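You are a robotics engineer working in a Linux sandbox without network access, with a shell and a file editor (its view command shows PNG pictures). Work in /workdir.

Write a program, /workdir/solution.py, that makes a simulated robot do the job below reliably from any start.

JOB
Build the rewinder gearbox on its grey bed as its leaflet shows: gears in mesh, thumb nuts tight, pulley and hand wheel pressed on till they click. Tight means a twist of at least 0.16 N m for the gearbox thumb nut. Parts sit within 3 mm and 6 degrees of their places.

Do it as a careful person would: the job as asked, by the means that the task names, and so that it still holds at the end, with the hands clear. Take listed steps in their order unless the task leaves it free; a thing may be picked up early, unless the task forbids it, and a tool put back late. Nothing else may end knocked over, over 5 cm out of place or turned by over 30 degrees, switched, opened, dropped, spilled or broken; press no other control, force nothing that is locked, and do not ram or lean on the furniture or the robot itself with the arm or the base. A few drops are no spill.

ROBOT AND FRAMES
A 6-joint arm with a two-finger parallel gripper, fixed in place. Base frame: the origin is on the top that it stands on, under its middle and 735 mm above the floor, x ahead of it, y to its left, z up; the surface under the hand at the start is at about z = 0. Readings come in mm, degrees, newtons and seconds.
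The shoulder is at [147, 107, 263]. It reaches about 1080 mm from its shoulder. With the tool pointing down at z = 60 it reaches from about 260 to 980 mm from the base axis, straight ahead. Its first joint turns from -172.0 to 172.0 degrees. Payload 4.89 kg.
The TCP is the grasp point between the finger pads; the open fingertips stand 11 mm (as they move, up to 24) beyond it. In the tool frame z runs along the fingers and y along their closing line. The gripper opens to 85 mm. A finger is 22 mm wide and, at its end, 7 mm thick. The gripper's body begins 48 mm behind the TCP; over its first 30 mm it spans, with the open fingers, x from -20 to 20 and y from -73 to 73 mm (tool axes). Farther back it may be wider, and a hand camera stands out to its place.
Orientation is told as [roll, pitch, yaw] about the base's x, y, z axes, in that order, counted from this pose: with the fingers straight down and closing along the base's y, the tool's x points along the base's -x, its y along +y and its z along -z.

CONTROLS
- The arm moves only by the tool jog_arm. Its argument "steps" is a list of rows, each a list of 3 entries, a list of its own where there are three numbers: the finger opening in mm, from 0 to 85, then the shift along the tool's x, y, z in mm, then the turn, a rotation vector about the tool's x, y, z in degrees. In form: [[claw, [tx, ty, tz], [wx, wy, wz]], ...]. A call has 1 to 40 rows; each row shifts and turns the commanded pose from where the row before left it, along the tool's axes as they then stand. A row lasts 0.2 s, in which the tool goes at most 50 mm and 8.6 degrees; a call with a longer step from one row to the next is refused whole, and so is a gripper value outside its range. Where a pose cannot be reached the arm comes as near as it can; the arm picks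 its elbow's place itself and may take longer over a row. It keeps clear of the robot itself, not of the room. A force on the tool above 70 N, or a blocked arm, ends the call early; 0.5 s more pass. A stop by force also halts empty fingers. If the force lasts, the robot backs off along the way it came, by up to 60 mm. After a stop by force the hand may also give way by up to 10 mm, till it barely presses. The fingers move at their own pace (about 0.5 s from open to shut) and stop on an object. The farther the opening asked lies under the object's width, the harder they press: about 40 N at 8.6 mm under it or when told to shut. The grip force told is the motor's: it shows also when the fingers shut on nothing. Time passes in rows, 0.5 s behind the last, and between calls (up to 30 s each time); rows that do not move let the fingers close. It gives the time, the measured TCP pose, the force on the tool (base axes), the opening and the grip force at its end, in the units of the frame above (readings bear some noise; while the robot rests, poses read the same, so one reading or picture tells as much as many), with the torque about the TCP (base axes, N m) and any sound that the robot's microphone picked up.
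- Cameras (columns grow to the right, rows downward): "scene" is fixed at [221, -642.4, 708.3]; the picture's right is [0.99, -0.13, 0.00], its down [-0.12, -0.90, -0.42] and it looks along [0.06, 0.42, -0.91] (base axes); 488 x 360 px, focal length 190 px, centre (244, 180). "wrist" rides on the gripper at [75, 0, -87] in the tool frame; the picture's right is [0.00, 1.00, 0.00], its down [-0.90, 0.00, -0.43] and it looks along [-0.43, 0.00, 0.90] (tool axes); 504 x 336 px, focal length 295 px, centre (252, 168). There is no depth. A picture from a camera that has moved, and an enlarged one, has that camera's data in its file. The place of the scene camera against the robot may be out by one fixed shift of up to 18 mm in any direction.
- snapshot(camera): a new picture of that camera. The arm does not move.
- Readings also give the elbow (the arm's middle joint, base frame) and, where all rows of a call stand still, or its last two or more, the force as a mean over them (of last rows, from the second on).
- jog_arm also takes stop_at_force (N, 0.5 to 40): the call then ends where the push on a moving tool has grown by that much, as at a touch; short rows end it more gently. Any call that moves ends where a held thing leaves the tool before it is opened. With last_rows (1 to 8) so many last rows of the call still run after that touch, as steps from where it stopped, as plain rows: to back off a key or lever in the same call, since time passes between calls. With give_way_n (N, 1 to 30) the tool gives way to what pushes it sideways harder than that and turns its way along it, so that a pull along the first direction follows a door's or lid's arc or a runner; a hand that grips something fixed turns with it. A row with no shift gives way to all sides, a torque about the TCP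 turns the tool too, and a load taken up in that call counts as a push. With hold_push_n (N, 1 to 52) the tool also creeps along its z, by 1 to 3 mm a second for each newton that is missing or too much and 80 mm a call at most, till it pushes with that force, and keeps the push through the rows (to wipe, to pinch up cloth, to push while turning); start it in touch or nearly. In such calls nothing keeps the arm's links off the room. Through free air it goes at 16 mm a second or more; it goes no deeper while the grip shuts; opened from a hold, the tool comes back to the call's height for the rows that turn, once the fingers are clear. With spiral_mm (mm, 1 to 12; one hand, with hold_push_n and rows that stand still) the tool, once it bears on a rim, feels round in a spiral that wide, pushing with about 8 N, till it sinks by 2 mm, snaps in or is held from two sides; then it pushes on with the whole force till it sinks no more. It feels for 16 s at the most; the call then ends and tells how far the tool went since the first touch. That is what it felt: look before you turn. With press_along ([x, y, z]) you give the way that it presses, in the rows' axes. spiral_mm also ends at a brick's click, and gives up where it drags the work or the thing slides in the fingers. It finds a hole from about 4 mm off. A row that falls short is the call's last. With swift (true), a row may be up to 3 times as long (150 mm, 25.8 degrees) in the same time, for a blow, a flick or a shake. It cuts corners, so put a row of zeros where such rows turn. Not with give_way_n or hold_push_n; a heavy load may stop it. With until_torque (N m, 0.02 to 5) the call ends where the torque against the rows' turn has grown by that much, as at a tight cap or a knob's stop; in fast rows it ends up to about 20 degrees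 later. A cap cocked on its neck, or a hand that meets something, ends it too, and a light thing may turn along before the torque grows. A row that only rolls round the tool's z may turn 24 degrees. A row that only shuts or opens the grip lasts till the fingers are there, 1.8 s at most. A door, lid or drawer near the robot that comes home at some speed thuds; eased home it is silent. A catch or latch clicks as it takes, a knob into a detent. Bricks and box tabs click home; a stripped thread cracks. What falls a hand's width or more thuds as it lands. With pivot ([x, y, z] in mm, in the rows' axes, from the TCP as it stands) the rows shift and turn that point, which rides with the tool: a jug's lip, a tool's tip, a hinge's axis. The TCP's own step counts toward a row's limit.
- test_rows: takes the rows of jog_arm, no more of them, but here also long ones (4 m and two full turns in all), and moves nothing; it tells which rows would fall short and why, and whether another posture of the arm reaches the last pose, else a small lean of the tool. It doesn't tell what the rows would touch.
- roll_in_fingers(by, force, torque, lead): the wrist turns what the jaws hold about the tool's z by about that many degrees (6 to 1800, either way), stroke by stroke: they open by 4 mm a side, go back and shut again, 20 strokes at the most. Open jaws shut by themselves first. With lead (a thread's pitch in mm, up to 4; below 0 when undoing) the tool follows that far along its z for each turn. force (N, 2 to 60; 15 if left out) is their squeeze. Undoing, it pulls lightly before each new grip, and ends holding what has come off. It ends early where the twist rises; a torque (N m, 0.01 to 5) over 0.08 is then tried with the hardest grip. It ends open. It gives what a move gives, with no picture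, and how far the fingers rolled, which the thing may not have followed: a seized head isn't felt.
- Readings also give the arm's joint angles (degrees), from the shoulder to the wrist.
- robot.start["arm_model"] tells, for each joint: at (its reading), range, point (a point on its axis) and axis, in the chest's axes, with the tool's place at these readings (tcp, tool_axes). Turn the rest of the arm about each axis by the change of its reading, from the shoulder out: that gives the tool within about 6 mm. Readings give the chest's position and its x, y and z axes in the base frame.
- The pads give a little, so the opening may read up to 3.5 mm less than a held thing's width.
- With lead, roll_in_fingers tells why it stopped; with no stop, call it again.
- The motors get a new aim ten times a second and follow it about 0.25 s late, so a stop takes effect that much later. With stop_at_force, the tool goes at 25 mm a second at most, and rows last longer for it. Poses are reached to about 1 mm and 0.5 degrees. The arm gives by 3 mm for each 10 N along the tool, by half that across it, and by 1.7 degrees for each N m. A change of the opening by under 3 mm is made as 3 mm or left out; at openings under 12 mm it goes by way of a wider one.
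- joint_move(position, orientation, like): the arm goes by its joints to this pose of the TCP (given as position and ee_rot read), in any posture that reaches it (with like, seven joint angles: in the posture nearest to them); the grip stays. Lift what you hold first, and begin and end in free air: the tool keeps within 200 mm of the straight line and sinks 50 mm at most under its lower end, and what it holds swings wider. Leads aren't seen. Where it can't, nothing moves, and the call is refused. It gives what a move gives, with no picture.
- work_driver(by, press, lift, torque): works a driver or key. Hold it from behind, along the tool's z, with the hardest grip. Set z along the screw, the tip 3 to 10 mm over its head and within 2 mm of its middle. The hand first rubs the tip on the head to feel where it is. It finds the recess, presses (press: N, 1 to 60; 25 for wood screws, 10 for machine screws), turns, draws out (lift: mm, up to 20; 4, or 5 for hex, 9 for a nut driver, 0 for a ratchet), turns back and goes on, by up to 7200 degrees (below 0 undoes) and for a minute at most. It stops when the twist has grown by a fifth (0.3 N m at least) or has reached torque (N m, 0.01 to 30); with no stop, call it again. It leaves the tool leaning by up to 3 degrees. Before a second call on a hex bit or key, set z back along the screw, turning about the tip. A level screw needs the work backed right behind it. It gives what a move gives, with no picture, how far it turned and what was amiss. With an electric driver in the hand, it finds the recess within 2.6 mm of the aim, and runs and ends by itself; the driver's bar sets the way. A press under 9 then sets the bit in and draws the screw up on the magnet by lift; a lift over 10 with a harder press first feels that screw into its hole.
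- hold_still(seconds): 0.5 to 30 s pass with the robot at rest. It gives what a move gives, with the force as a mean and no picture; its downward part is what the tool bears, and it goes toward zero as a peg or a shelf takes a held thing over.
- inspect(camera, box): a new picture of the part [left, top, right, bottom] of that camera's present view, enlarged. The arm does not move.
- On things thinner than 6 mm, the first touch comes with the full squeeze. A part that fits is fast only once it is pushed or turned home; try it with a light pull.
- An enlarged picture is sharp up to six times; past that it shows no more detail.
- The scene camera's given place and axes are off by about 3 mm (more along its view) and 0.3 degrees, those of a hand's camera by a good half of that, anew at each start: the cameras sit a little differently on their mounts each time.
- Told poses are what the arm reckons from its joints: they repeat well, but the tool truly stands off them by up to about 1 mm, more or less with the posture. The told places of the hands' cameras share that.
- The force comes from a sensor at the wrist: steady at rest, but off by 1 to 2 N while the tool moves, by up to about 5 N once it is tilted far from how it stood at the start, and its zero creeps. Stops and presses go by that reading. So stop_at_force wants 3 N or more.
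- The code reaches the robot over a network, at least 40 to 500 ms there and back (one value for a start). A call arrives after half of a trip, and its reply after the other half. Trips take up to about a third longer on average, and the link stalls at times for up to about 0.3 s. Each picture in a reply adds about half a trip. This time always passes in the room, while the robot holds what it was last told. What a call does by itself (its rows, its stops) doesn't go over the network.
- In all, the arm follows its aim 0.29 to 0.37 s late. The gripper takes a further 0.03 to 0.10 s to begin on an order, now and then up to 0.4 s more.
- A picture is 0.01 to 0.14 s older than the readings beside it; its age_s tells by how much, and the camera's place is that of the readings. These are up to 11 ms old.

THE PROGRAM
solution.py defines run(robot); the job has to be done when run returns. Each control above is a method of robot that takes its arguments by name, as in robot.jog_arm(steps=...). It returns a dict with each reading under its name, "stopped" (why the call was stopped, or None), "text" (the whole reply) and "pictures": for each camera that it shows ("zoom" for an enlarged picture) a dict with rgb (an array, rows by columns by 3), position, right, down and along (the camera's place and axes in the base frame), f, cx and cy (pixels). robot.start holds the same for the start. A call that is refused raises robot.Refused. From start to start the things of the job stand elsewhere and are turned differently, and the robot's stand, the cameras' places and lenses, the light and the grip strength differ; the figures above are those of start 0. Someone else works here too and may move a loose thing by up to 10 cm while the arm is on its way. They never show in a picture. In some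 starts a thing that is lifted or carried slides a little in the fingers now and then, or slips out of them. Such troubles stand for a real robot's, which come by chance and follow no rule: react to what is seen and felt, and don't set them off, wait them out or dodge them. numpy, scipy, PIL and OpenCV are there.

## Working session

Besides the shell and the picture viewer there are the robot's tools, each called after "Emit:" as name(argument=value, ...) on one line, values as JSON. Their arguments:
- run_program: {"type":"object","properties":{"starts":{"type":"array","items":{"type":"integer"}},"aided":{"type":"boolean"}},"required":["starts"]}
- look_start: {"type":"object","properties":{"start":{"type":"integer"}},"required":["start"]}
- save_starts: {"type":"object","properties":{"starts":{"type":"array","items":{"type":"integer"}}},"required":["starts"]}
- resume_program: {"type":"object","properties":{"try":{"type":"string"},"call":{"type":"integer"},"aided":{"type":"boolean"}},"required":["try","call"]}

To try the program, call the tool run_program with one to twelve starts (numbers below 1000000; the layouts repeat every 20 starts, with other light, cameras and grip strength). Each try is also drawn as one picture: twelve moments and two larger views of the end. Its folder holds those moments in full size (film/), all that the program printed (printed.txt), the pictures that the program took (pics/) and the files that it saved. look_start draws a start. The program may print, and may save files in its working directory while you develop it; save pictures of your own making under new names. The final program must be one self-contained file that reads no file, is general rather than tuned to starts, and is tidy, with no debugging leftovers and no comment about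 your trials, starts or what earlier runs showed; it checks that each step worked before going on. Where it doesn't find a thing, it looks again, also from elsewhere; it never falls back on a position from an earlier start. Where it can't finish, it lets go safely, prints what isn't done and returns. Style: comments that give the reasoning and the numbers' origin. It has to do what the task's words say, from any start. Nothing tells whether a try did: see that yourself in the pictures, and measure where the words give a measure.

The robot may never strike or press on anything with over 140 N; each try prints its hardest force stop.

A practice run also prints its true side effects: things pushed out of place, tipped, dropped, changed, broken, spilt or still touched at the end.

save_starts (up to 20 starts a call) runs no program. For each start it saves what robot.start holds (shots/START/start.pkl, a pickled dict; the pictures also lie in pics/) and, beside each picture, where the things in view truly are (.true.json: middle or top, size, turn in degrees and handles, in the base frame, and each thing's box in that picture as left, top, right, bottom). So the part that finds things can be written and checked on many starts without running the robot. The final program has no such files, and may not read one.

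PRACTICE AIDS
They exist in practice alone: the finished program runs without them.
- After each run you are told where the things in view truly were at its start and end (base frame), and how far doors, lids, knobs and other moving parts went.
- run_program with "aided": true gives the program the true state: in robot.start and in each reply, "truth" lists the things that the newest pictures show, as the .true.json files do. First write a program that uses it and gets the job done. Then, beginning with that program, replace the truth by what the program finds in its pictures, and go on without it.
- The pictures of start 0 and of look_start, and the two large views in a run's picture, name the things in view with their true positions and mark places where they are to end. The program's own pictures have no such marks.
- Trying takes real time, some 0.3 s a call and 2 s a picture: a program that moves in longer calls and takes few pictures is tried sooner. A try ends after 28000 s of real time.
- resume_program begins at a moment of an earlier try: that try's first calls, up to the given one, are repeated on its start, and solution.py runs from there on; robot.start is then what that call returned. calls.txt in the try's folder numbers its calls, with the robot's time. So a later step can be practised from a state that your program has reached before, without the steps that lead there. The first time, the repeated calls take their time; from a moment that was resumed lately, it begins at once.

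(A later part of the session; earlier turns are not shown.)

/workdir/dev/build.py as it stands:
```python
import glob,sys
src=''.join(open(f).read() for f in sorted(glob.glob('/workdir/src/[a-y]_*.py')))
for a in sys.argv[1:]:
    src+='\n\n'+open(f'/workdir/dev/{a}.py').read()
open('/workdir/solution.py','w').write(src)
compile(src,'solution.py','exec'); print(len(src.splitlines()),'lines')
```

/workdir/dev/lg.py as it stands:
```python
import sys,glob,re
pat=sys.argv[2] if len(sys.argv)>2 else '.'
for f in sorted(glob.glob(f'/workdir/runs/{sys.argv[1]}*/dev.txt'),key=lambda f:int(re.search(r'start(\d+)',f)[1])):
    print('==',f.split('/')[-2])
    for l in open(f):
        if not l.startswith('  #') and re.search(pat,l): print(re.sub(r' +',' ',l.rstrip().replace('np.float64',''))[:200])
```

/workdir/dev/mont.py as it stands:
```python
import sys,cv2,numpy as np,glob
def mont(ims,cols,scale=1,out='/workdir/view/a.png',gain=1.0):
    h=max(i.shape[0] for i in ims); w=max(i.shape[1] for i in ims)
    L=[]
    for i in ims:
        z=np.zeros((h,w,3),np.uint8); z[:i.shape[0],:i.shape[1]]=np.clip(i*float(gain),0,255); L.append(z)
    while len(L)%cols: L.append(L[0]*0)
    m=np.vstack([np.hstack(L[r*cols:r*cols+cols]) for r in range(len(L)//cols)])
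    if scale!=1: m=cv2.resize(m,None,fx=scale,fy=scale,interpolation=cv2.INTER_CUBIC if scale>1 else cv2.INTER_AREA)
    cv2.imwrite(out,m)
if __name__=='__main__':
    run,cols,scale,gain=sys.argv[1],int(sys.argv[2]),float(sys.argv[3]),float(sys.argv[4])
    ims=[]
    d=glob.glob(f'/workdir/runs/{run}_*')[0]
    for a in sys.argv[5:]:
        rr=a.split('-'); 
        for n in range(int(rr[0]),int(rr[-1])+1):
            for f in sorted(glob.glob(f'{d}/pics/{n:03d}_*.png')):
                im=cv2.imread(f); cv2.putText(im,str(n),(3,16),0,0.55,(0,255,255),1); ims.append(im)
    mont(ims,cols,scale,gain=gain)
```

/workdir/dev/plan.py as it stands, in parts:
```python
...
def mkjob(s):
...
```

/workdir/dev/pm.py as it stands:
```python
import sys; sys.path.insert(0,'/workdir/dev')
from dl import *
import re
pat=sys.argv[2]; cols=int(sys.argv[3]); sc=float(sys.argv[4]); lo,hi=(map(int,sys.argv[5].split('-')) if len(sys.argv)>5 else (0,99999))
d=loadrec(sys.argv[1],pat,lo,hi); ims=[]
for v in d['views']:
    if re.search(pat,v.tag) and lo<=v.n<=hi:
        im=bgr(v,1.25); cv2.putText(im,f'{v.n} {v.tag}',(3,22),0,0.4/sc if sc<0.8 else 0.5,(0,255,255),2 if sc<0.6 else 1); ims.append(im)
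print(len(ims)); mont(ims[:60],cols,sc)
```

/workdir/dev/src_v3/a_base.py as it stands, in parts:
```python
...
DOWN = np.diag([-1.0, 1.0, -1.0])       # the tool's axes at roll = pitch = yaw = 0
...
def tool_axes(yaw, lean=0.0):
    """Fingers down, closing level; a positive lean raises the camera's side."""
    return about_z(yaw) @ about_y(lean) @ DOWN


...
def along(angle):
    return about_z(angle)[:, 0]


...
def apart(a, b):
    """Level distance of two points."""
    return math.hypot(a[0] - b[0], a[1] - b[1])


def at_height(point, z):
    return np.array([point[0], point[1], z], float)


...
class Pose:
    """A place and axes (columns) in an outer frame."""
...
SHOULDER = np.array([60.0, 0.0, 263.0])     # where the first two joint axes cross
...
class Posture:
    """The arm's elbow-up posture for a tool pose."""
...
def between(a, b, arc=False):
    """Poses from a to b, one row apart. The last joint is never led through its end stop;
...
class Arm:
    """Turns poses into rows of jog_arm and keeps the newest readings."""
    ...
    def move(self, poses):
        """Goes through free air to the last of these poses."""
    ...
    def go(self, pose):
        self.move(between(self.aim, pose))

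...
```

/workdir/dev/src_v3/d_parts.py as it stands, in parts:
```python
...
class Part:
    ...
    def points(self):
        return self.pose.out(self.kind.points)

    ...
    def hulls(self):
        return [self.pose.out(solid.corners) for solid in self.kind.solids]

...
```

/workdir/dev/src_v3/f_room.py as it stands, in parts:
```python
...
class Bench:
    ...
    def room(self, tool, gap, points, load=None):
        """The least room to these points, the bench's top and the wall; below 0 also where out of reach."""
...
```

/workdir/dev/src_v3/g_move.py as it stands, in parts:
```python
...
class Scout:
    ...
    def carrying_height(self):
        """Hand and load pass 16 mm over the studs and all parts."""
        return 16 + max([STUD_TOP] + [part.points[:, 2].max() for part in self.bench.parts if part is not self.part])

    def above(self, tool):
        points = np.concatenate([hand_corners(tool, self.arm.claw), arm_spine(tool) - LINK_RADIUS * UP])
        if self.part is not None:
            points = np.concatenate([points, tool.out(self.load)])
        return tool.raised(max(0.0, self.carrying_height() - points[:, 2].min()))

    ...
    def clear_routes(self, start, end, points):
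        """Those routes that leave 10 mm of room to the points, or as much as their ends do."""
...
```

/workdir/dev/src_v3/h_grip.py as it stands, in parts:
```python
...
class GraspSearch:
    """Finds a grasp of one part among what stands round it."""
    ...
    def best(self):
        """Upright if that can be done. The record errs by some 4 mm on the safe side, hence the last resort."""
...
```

View /workdir/view/a.png

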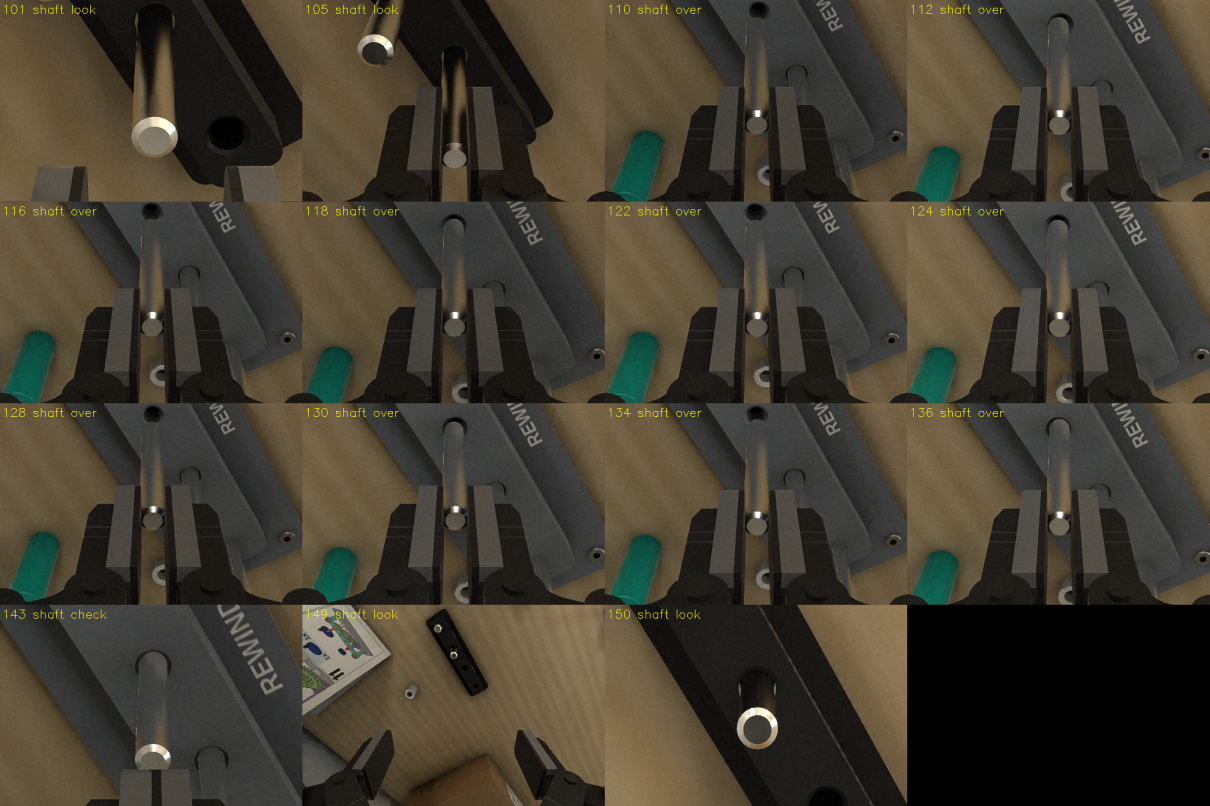

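```bash
cd /workdir; cat dev/slides.py; python dev/lg.py 028 '^  hold' | awk '/^==/{print; next} {gsub(/[\[\]]/," "); if ($2*$2+$3*$3+$4*$4>1.5 || $5*$5>4) print}' | cut -c1-100
```

```text
import sys; sys.path.insert(0,'/workdir/dev')
from dl import *
import re
for f in sorted(sum((glob.glob(f'/workdir/runs/{a}*/log.pkl') for a in sys.argv[1:]),[])):
    P=[l for l in pickle.load(open(f,'rb'))['pics'] if l['cam']!='scene' and l['truth']]; out=[]; n=0
    def held(l):
        p=l['pic']; R=Rotation.from_matrix(np.stack([p['right'],p['down'],p['along']],1)).as_matrix()@MOUNT.R.T; T=Pose(l['pos'],R)
        k=[kk for kk in NAMES.values() if l['tag'].startswith(kk.name)][0]
        c=[(np.linalg.norm(T.into(t['centre'])-[0,0,20]),T.into(t['centre']),t['tilt'],t.get('turn')) for t in l['truth'] if NAMES.get(t['name']) is k]
        return min(c,key=lambda x:x[0]) if c else None
    for a,b in zip(P,P[1:]):
        if b['tag'].endswith('over') and not a['tag'].endswith('over'):
            A,B=held(a),held(b)
            if A and B and A[0]<45 and B[0]<45:
                n+=1; d=B[1]-A[1]
                if np.abs(d).max()>1.5 or abs(B[2]-A[2])>1: out.append(f"{b['tag'][:8]}#{b['n']} {d.round(0).astype(int)} t{A[2]}>{B[2]}")
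    print(f.split('/')[-2],n,'; '.join(out))
== 028_start1
== 028_start4
== 028_start5
== 028_start9
 hold  -5.6 -0.28 -0.02  0.2 bias   0.02 -0.13 0.26 
 hold   0.1 0.02 -6.35  0.1 bias  -0.05 0. -0.43 
== 028_start11
== 028_start12
== 028_start13
 hold  -0.2 0.02 1.44  -2.4 bias  -0.59 0.17 -0.98 
== 028_start15
== 028_start16
== 028_start18
== 028_start19
```

```bash
cd /workdir; python dev/lg.py 028_start15 'SLIP|AFTER|TROUBLE|NO GRIP|NOWAY|STUDY|STRANGE|MISSING|PICK|LAND|BED|far|near' | cut -c1-170 | sed -n 1,200p | grep -v "far \|near " | head -70; grep -n "PICK extra" runs/028_start15/dev.txt | head -3
```

```text
== 028_start15
BED [ 564.72 -305.14 -0.24] 179.98574649110856 [('pulle', (0.84)), ('hand ', (0.82)), ('cover', (0.81)), ('purpl', (0.79)), ('orang', (0.79)), ('green', (0.78)), ('yello'
PICK shaft [ 852.75 -412.33 39.76] tilt 0 lean 0 yaw -35 n 8 room 13.6 w 8
PICK shaft [ 818.89 -409.2 39.76] tilt 0 lean 0 yaw -35 n 8 room 13.6 w 8
PICK shaft [ 785.04 -406.07 39.76] tilt 0 lean 0 yaw -35 n 8 room 13.6 w 8
PICK shaft [ 751.18 -402.94 39.76] tilt 0 lean 0 yaw -35 n 8 room 21.7 w 8
PICK short spacer [ 972.84 -264.99 8.76] tilt 0 lean -13 yaw -24 n 8 room 28.4 w 15
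PICK short spacer [ 125.22 -306.99 3.76] tilt 0 lean 0 yaw -171 n 8 room 9.9 w 15
NOWAY
PICK pillar [ 163.21 -302.58 24.26] tilt 0 lean 0 yaw -92 n 8 room 22.0 w 18
 LAND pillar slant 0 lean 0 tilt 0.0
PICK short spacer [ 125.22 -306.99 3.76] tilt 0 lean 0 yaw -141 n 8 room 11.4 w 15
MISSING
PICK short spacer [ 87.57 -306.96 3.76] tilt 0 lean 8 yaw -3 n 8 room 9.9 w 15
MISSING
 STUDY short spacer 0 [(0.0), (-0.03)] [ -4.41 -322.58 3.76] free 0.0 [ -4.41 -322.58 3.76] 0 []
MISSING
PICK short spacer [ 586.15 -243.04 8.76] tilt 0 lean 0 yaw -69 n 8 room 10.4 w 15
PICK short spacer [ 586.61 -242.8 3.81] tilt 0 lean 0 yaw -69 n 8 room 10.7 w 15
PICK medium spacer [ 972.95 -264.92 9.1 ] tilt 0 lean -12 yaw -24 n 8 room 26.7 w 15
 LAND medium spacer slant -12 lean -12 tilt 0.0
PICK medium spacer [ 905.28 -205.8 8.76] tilt 0 lean 0 yaw -25 n 8 room 30.0 w 15
PICK long spacer [ 422.1 -135.59 13.76] tilt 0 lean 0 yaw -45 n 8 room 30.0 w 15
PICK extra long spacer [ 748.49 -577.86 18.76] tilt 0 lean 53 yaw 70 n 13 room -0.9 w 15
NOWAY
PICK extra long spacer [ 125.51 -290.88 18.76] tilt 0 lean 0 yaw -90 n 8 room 11.2 w 15
MISSING
PICK extra long spacer [ 125.28 -291.46 13.76] tilt 0 lean 0 yaw -91 n 8 room 6.4 w 15
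MISSING
PICK extra long spacer [ 87.27 -307.28 3.76] tilt 0 lean 10 yaw -32 n 8 room 9.8 w 15
MISSING
PICK extra long spacer [ 87.72 -291.49 13.76] tilt 0 lean 13 yaw -40 n 8 room 10.0 w 15
MISSING
PICK extra long spacer [ 125.69 -307.23 3.76] tilt 0 lean 0 yaw -90 n 8 room 6.7 w 15
MISSING
PICK extra long spacer [ 87.95 -291.39 13.76] tilt 0 lean 12 yaw -41 n 8 room 10.0 w 15
MISSING
PICK extra long spacer [ 747.88 -577.67 18.76] tilt 0 lean 53 yaw 70 n 14 room -0.8 w 15
NOWAY
 STUDY extra long spacer 3 [(0.16), (0.45)] [ 124.19 -294.78 7.26] free 0.5 [ 123.73 -294.39 6.28] 75 []
PICK extra long spacer [ 124.85 -298.11 7.26] tilt 90 lean 0 yaw -174 n 8 room 24.5 w 38.0
NO GRIP
MISSING
PICK extra long spacer [ 88.38 -292.07 13.76] tilt 0 lean 12 yaw -42 n 8 room 9.9 w 15
MISSING
 STUDY extra long spacer 3 [(0.31), (0.5)] [ 129.62 -296.52 7.26] free 0.57 [ 131.22 -297.7 9.45] 110 []
PICK extra long spacer [ 131.62 -301.18 7.26] tilt 90 lean 28 yaw -72 n 8 room 14.7 w 15
NO GRIP
MISSING
PICK extra long spacer [ 87.01 -306.64 3.76] tilt 0 lean 47 yaw -97 n 8 room 6.9 w 15
MISSING
 STUDY extra long spacer 0 [(0.0), (-0.03)] [ 736.33 -589.97 18.76] free 0.0 [ 736.33 -589.97 18.76] 0 [((748.0, -577.0, 19.0), 0)]
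MISSING
 STUDY extra long spacer 3 [(0.29), (0.45)] [ 129.36 -294.66 7.26] free 0.51 [ 131.43 -298.43 10.21] 75 []
PICK extra long spacer [ 130.69 -297.33 7.26] tilt 90 lean 0 yaw -167 n 8 room 21.2 w 38.0
NO GRIP
MISSING
 STUDY extra long spacer 3 [(0.23), (0.5)] [ 86.22 -294.27 7.26] free 0.53 [ 85.95 -294.76 6.95] 87 []
NOWAY
PICK long spacer [ 133.74 -292.4 13.76] tilt 0 lean 0 yaw -76 n 8 room 6.1 w 15
PICK short spacer [ 138.01 -306.76 3.76] tilt 0 lean 0 yaw -76 n 8 room 5.4 w 15
PICK extra long spacer [ 133.74 -292.4 13.76] tilt 0 lean 0 yaw -76 n 8 room 6.1 w 15
MISSING
NOWAY
PICK extra long spacer [ 138.01 -306.76 3.76] tilt 0 lean 0 yaw -96 n 8 room 16.0 w 15
MISSING
PICK extra long spacer [ 136.97 -307.69 3.76] tilt 0 lean 0 yaw -85 n 8 room 5.0 w 15
MISSING
 STUDY extra long spacer 0 [(0.0), (-0.03)] [ 736.29 -590.62 18.76] free 0.0 [ 736.29 -590.62 18.76] 0 [((748.0, -577.0, 19.0), 0)]
MISSING
404:PICK extra long spacer [ 748.49 -577.86   18.76] tilt 0 lean 53 yaw 70 n 13 room -0.9 w 15
407:PICK extra long spacer [ 125.51 -290.88   18.76] tilt 0 lean 0 yaw -90 n 8 room 11.2 w 15
425:PICK extra long spacer [ 125.28 -291.46   13.76] tilt 0 lean 0 yaw -91 n 8 room 6.4 w 15
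```

```bash
cd /workdir; sed -n 396,408p runs/028_start15/dev.txt | cut -c1-200; sed -n 395,470p runs/028_start15/calls.txt | cut -c1-120 | head -5; cat > /tmp/t.py <<'E'
import sys; sys.path.insert(0,'/workdir/dev')
from plan import *
j=mkjob(15); B=j.bench
print('bed',B.bed.p,'wall',B.wall, 'leaf', B.hulls[-1].min(0),B.hulls[-1].max(0))
part=[k for k in B.parts if apart(k.place,[748,-577])<10][0]
gs=GraspSearch(B,part,j.carrying_height(),j.can_stand)
g=gs.best()
j.arm.claw=27
for k in g.way: print(k.p,Rotation.from_matrix(k.R@DOWN.T).as_euler('xyz',degrees=True).round(),round(B.room(k,27,gs.points),1),round(B.room(k,85,gs.points),1),round(Posture(k).stretch),round(Posture(k).sideways),round(Posture(k).nod))
end=j.above(g.way[-1]); print('above',end.p,B.room(end,27,B.points()))
start=Pose([547,-305,140],tool_axes(-30))
print(len(list(itertools.islice(j.clear_routes(start,end,B.points()),8))))
E
python /tmp/t.py; python dev/pm.py 028_start15 '^$' 3 0.85 20-50
```

```text
  hold [ 0.27  0.04 -0.32] 0.2 bias [-0.47 -0.28 -0.83]
  #468 jog_arm 2r  t=468 p=[547.0, -304.3, 113.3] rot=[-0.2, 0.0, -14.9] F=[0.4, -0.3, 0.7] T=[0.04, 0.05, 0.01] gap=14.8/45.8 J=[-45, 27, 0, 110, 137, 90, -30] 
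  #469 jog_arm 3r {'stop_at_force': 7} t=472 p=[547.3, -305.3, 51.8] rot=[0.1, -0.4, -14.9] F=[0.2, 0.1, 1.1] T=[-0.04, 0.01, 0.0] gap=14.8/45.8 J=[-46, 34, 0, 112, 146, 90, -31] stopped in row 3: the
  foot [-0.36  0.01  0.02] F [-0.2 -0.1  1.1]
  #470 jog_arm 2r  t=473 p=[547.3, -305.3, 51.8] rot=[0.0, -0.4, -14.9] F=[0.4, 0.1, 0.4] T=[-0.02, 0.06, 0.01] gap=27.5/0.0 J=[-46, 34, 0, 112, 146, 90, -31]  mean force=[0.3, 0.11, 0.3]
  #471 jog_arm 3r  t=475 p=[547.2, -305.1, 129.9] rot=[0.1, -0.4, -14.9] F=[0.3, -0.2, 0.6] T=[0.02, 0.06, 0.0] gap=27.5/0.1 J=[-46, 25, 0, 110, 135, 90, -31] 
  #472 inspect long spacer check
  seen 0.64 1.0 [([-0.0, -0.0, 14.0], 0)]
PICK extra long spacer [ 748.49 -577.86   18.76] tilt 0 lean 53 yaw 70 n 13 room -0.9 w 15
  #474 jog_arm 2r  t=506 p=[547.2, -305.1, 129.8] rot=[0.1, -0.4, -14.9] F=[0.2, -0.4, 0.5] T=[0.05, 0.04, 0.0] gap=27.5/0.1 J=[-46, 25, 0, 110, 135, 90, -31] 
NOWAY
PICK extra long spacer [ 125.51 -290.88   18.76] tilt 0 lean 0 yaw -90 n 8 room 11.2 w 15
  #476 jog_arm 2r  t=510 p=[547.2, -305.1, 129.8] rot=[0.1, -0.4, -14.9] F=[0.5, -0.6, 0.4] T=[0.08, 0.08, -0.01] gap=27.5/0.0 J=[-46, 25, 0, 110, 135, 90, -31] 
395 367.6 s jog_arm
396 367.7 s inspect
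397 368.9 s jog_arm
398 369.0 s inspect
399 370.3 s jog_arm
bed [ 564.79 -305.12    0.  ] wall 375.00000000000006 leaf [ 293.47 -630.08    0.  ] [ 718.29 -427.32  265.  ]
[ 753.7  -558.5    41.83] [ 0. 54. 75.] -0.7 -9.5 741 -50 61
[ 755.17 -556.93   46.12] [-2. 54. 73.] 1.1 -9.3 740 -49 61
[ 754.99 -560.55   52.34] [-1. 53. 72.] 0.6 -10.6 744 -49 58
[ 758.14 -563.44   60.94] [-3. 54. 71.] 0.6 -8.6 743 -49 60
[ 761.35 -562.89   72.49] [-3. 50. 67.] 1.1 -3.9 754 -48 48
[ 768.81 -561.31   81.76] [ 4. 50. 73.] 6.8 3.4 768 -48 39
[ 774.97 -560.52   92.03] [-0. 52. 69.] 10.9 5.3 766 -50 43
[ 778.1  -564.05  103.06] [ 1. 52. 67.] 12.0 10.6 779 -50 34
[ 779.15 -568.44  114.18] [-4. 53. 63.] 12.9 10.7 778 -51 37
[ 778.06 -564.05  125.29] [-2. 51. 64.] 12.1 7.3 777 -49 33
[ 778.68 -568.    136.61] [-1. 52. 63.] 16.6 8.6 785 -51 29
[ 777.42 -571.8   147.92] [-4. 52. 60.] 14.7 7.6 786 -51 28
[ 772.85 -571.62  159.02] [ 1. 52. 63.] 14.2 4.9 792 -52 21
above [ 772.85 -571.62  159.02] 14.221248205797131
0
10
```

View /workdir/runs/028_start15/film.png

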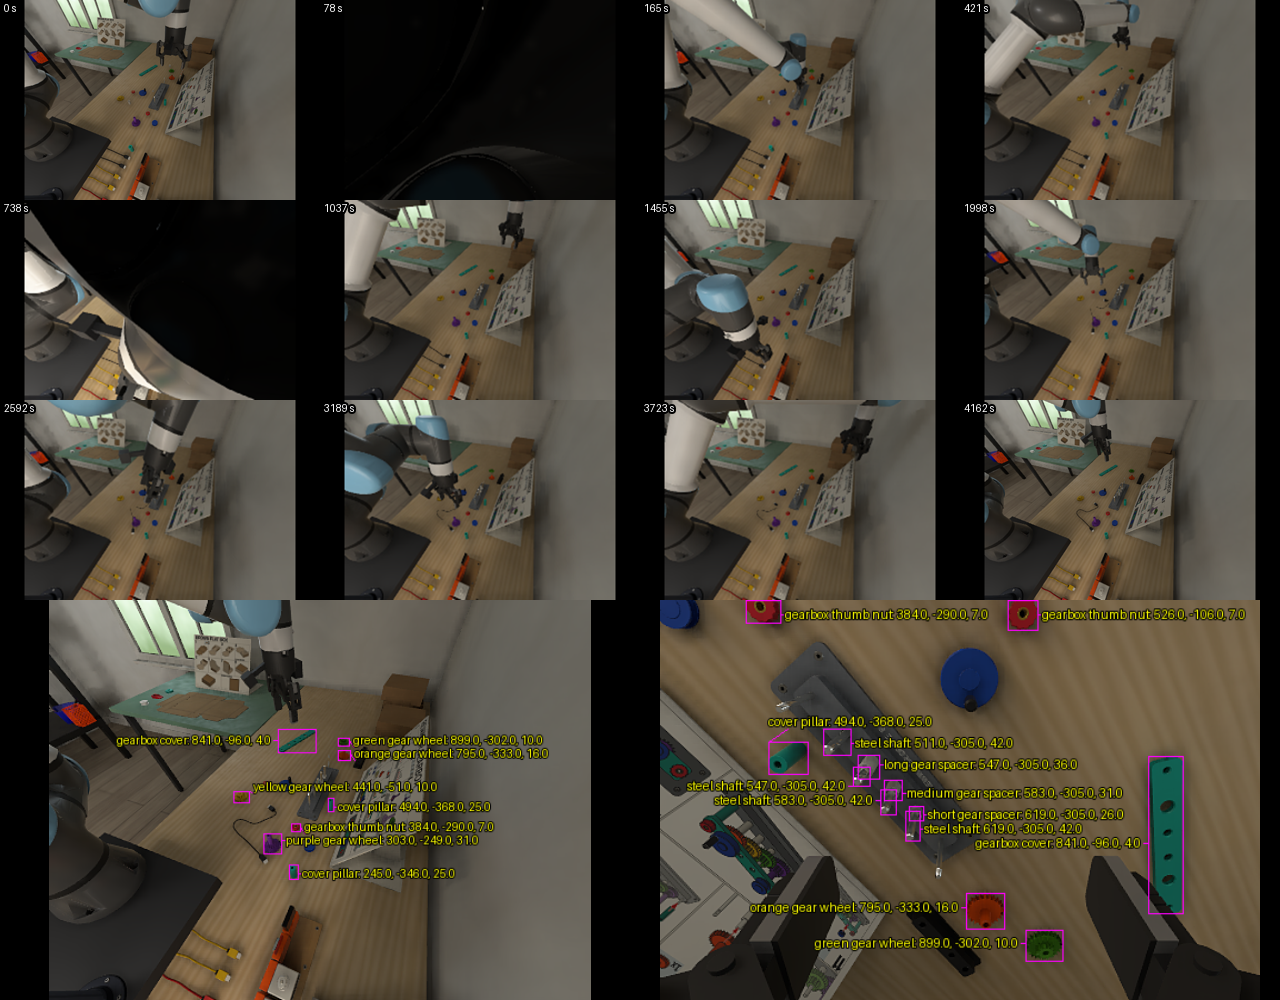

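```bash
cd /workdir; ls runs/028_start9/film; cat > /tmp/t.py <<'E'
import glob,re,collections,numpy as np
R=collections.defaultdict(list)
for f in sorted(glob.glob('/workdir/runs/02[2-8]*/dev.txt')):
    L=[l for l in open(f) if not l.startswith('  #')]
    for i,l in enumerate(L):
        if l.startswith('PICK'):
            kind=l[5:].split(' [')[0]; far=[];near=[]; end=''
            for m in L[i+1:]:
                if m.startswith('  far'): far.append(float(m.split()[-1]))
                elif m.startswith('  near'): near.append(float(m.split()[-1]))
                else: end=m.split()[0]; break
            if far: R['spacer' if 'spacer' in kind else kind, 'miss' if end in('MISSING','NO') else 'ok'].append((max(far),max(near+[0]),f.split('/')[-2]))
for k,v in sorted(R.items()):
    a=np.array([x[:2] for x in v])
    print(k,len(v), (np.sort(a[:,0])[:4],np.sort(a[:,1])[:4]) if k[1]=='ok' else [(x[0],x[1],x[2][-2:]) for x in sorted(v)[::-1][:9]])
E
python /tmp/t.py; python dev/lg.py 02[2-8] STUDY | grep -v "^==" | sed -E 's/STUDY ([a-z ]+) ([0-9]) .*free ([0-9.]+) .*\] ([0-9]+) (\[.*)/\1|\2|\3|\4|\5/' | awk -F'|' '{k=$1; if (k~/spacer/) k="spacer"; t=($5=="[]")?"false":"real"; if($2>0) a[k" "t]=a[k" "t]" "$3} END{for(k in a) print k":"a[k]}' | sort | cut -c1-330
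```

```text
00_0s.png
01_79s.png
02_230s.png
03_459s.png
04_811s.png
05_1244s.png
06_1702s.png
07_2649s.png
08_3092s.png
09_3610s.png
10_4439s.png
11_5123s.png
('cover', 'ok') 21 (array([0.75, 0.76, 0.77, 0.78]), array([0.75, 0.76, 0.77, 0.77]))
('green gear', 'miss') 1 [(0.65, 0.06, 't4')]
('green gear', 'ok') 25 (array([0.63, 0.64, 0.64, 0.64]), array([0.62, 0.67, 0.68, 0.69]))
('hand wheel', 'miss') 1 [(0.68, 0.05, 't1')]
('hand wheel', 'ok') 25 (array([0.53, 0.53, 0.53, 0.53]), array([0.5 , 0.51, 0.52, 0.52]))
('orange gear', 'ok') 33 (array([0.44, 0.53, 0.53, 0.53]), array([0.47, 0.5 , 0.5 , 0.51]))
('pillar', 'ok') 48 (array([0.65, 0.68, 0.69, 0.69]), array([0.62, 0.64, 0.64, 0.65]))
('pulley', 'miss') 1 [(0.68, 0.05, 't0')]
('pulley', 'ok') 31 (array([0.53, 0.59, 0.59, 0.59]), array([0.52, 0.53, 0.53, 0.54]))
('purple gear', 'miss') 2 [(0.73, 0.08, 't3'), (0.65, 0.05, 't7')]
('purple gear', 'ok') 29 (array([0.54, 0.56, 0.56, 0.56]), array([0.6 , 0.63, 0.64, 0.64]))
('shaft', 'miss') 266 [(0.46, 0.12, '11'), (0.46, 0.1, '11'), (0.45, 0.12, '11'), (0.45, 0.12, '11'), (0.45, 0.11, '11'), (0.45, 0.11, '11'), (0.45, 0.1, '11'), (0.45, 0.1, '11'), (0.44, 0.12, '11')]
('shaft', 'ok') 114 (array([0.59, 0.65, 0.67, 0.71]), array([0.41, 0.44, 0.46, 0.47]))
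('spacer', 'miss') 71 [(0.91, 0.82, '11'), (0.88, 0.82, '16'), (0.87, 0.05, '12'), (0.86, 0.06, '13'), (0.7, 0.22, 't9'), (0.32, 0.29, 't1'), (0.26, 0, '15'), (0.25, 0, '15'), (0.25, 0, '15')]
('spacer', 'ok') 140 (array([0.17, 0.19, 0.26, 0.71]), array([0.  , 0.  , 0.  , 0.37]))
('thumb nut', 'ok') 50 (array([0.61, 0.62, 0.63, 0.63]), array([0.68, 0.72, 0.73, 0.73]))
('yellow gear', 'miss') 1 [(0.86, 0.84, '13')]
('yellow gear', 'ok') 28 (array([0.67, 0.69, 0.71, 0.71]), array([0.6 , 0.62, 0.63, 0.64]))
 green gear real: 0.8 0.82
 hand wheel real: 0.87 0.8
 orange gear real: 0.8 0.73
 pillar real: 0.85 0.85 0.85 0.84 0.81 0.84 0.85
 pulley false: 0.88 0.87
 pulley real: 0.81 0.88 0.88 0.83 0.88 0.88 0.83 0.87 0.88
 purple gear real: 0.81 0.81
 shaft false: 0.03
 shaft real: 0.52 0.53 0.53 0.52 0.54 0.54 0.53 0.53 0.52 0.52 0.52 0.53 0.54 0.54 0.52 0.52 0.53 0.54 0.53 0.53 0.52 0.53 0.54 0.59 0.57 0.59 0.57 0.57 0.59 0.64 0.59 0.65 0.59 0.65 0.63 0.64 0.64 0.53 0.53 0.54 0.53 0.53 0.52 0.53 0.53 0.53 0.53 0.53 0.53 0.53 0.53 0.54 0.54 0.53 0.53 0.56
 thumb nut false: 0.58 0.59 0.59 0.59 0.59 0.59 0.59 0.59 0.59 0.59 0.59 0.59 0.59 0.59 0.59 0.58 0.59
 thumb nut real: 0.74 0.71 0.67 0.83 0.76 0.84 0.75 0.83 0.75 0.83 0.77 0.67
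 yellow gear real: 0.76 0.81
spacer false: 0.47 0.48 0.51 0.43 0.51 0.5 0.5 0.57 0.51 0.53 0.47 0.57 0.54 0.57 0.52 0.19 0.48 0.47 0.49 0.47 0.47 0.5 0.47 0.5
spacer real: 0.82 0.84 0.84 0.84 0.87 0.84 0.72 0.87 0.87 0.79 0.83 0.81 0.87 0.82 0.82
```

```bash
cd /workdir; cat > dev/z_t.py <<'E'
def run(robot):
    arm = Arm(robot); found = set()
    def note(r):
        for t in r.get('truth') or []:
            if 'nut' in t['name']: found.add((tuple(t['centre']), t['tilt']))
    arm.go(Pose(at_height(arm.aim.p, 450), arm.aim.R))
    for az, r, lean in ((-10, 600, -20), (-30, 700, -15), (-50, 650, -15), (-75, 500, -10), (10, 600, -20), (35, 500, -10), (-20, 400, 25)):
        try: arm.move(between(arm.aim, Pose(at_height(SHOULDER + r * along(az), 480), tool_axes(az, lean)), True))
        except Trouble as e: print(e)
        for box in ([0, 0, 252, 168], [252, 0, 504, 168], [0, 168, 252, 336], [252, 168, 504, 336]): note(robot.inspect(camera='wrist', box=box))
    for x in range(0, 488, 122):
        for y in range(0, 360, 120): note(robot.inspect(camera='scene', box=[x, y, x + 122, y + 120]))
    print(found)
E
python dev/build.py z_t; sed -n 1185,1192p runs/028_start9/calls.txt
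```

```text
2061 lines
1185 2096.7 s jog_arm
1186 2098.1 s jog_arm
1187 2098.4 s inspect
1188 2099.1 s test_rows
1189 2103.7 s jog_arm
1190 2104.1 s inspect
1191 2104.7 s test_rows
1192 2110.3 s jog_arm
```

Emit:
resume_program(try="028_start9", call=1190, aided=true)

```text
start 9: the program ran to its end; ended at 2151 s after 48 calls; force stops 0; side effects: none; picture: runs/029_start9/film.png
truly, at the start (base frame, mm): short gear spacer middle [676.0, -351.0, 4.0], turned -166.0 degrees; purple gear wheel middle [271.0, -292.0, 31.0], turned -29.0 degrees; medium gear spacer middle [834.0, -115.0, 9.0], turned -34.0 degrees; green gear wheel middle [676.0, -61.0, 10.0], turned 55.0 degrees; steel shaft middle [806.0, -363.0, 40.0], turned 176.0 degrees; long gear spacer middle [822.0, -460.0, 14.0], turned -32.0 degrees; yellow gear wheel middle [415.0, -380.0, 10.0], turned -120.0 degrees; steel shaft middle [772.0, -361.0, 40.0], turned 176.0 degrees; orange gear wheel middle [790.0, -237.0, 16.0], turned -5.0 degrees; cover pillar middle [627.0, -403.0, 25.0], turned 118.0 degrees; cover pillar middle [294.0, -518.0, 25.0], turned 105.0 degrees; gearbox cover middle [397.0, -28.0, 4.0], turned 152.0 degrees; gearbox thumb nut middle [544.0, -400.0, 7.0], turned -56.0 degrees; belt pulley middle [198.0, -139.0, 7.0], turned 131.0 degrees; hand wheel middle [175.0, -216.0, 19.0], turned -64.0 degrees; gearbox leaflet middle [547.0, -544.0, 133.0], turned 180.0 degrees
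truly, at the end (base frame, mm): purple gear wheel middle [619.0, -305.0, 61.0], turned 5.0 degrees; green gear wheel middle [583.0, -305.0, 50.0], turned 70.0 degrees; yellow gear wheel middle [548.0, -305.0, 60.0], turned -77.0 degrees; orange gear wheel middle [511.0, -305.0, 76.0], turned 7.0 degrees; cover pillar middle [465.0, -305.0, 47.0], turned 119.0 degrees; cover pillar middle [665.0, -305.0, 47.0], turned -178.0 degrees; gearbox cover middle [566.0, -305.0, 75.0], turned -180.0 degrees; gearbox thumb nut middle [544.0, -400.0, 7.0], turned -56.0 degrees; belt pulley middle [198.0, -139.0, 7.0], turned 131.0 degrees; hand wheel middle [175.0, -216.0, 19.0], turned -64.0 degrees
{((544.0, -400.0, 7.0), 0)}
```

```bash
cd /workdir; ls runs/029_start9/pics | head -100 | tr '\n' ' ' | cut -c1-400; python - <<'E'
import glob,cv2,numpy as np,sys
sys.path.insert(0,'/workdir/dev')
from mont import mont
fs=sorted(glob.glob('/workdir/runs/029_start9/pics/*.png')); print(len(fs))
ims=[np.clip(cv2.resize(cv2.imread(f),(504,336))*1.4,0,255).astype(np.uint8) for f in fs][-40:]
mont(ims[:28],4,0.62)
E
```

```text
1259_zoom.json 1259_zoom.png 1262_zoom.json 1262_zoom.png 1263_zoom.json 1263_zoom.png 1264_zoom.json 1264_zoom.png 1265_zoom.json 1265_zoom.png 1267_zoom.json 1267_zoom.png 1268_zoom.json 1268_zoom.png 1269_zoom.json 1269_zoom.png 1270_zoom.json 1270_zoom.png 1272_zoom.json 1272_zoom.png 1273_zoom.json 1273_zoom.png 1274_zoom.json 1274_zoom.png 1275_zoom.json 1275_zoom.png 1277_zoom.json 1277_zoo
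41
```

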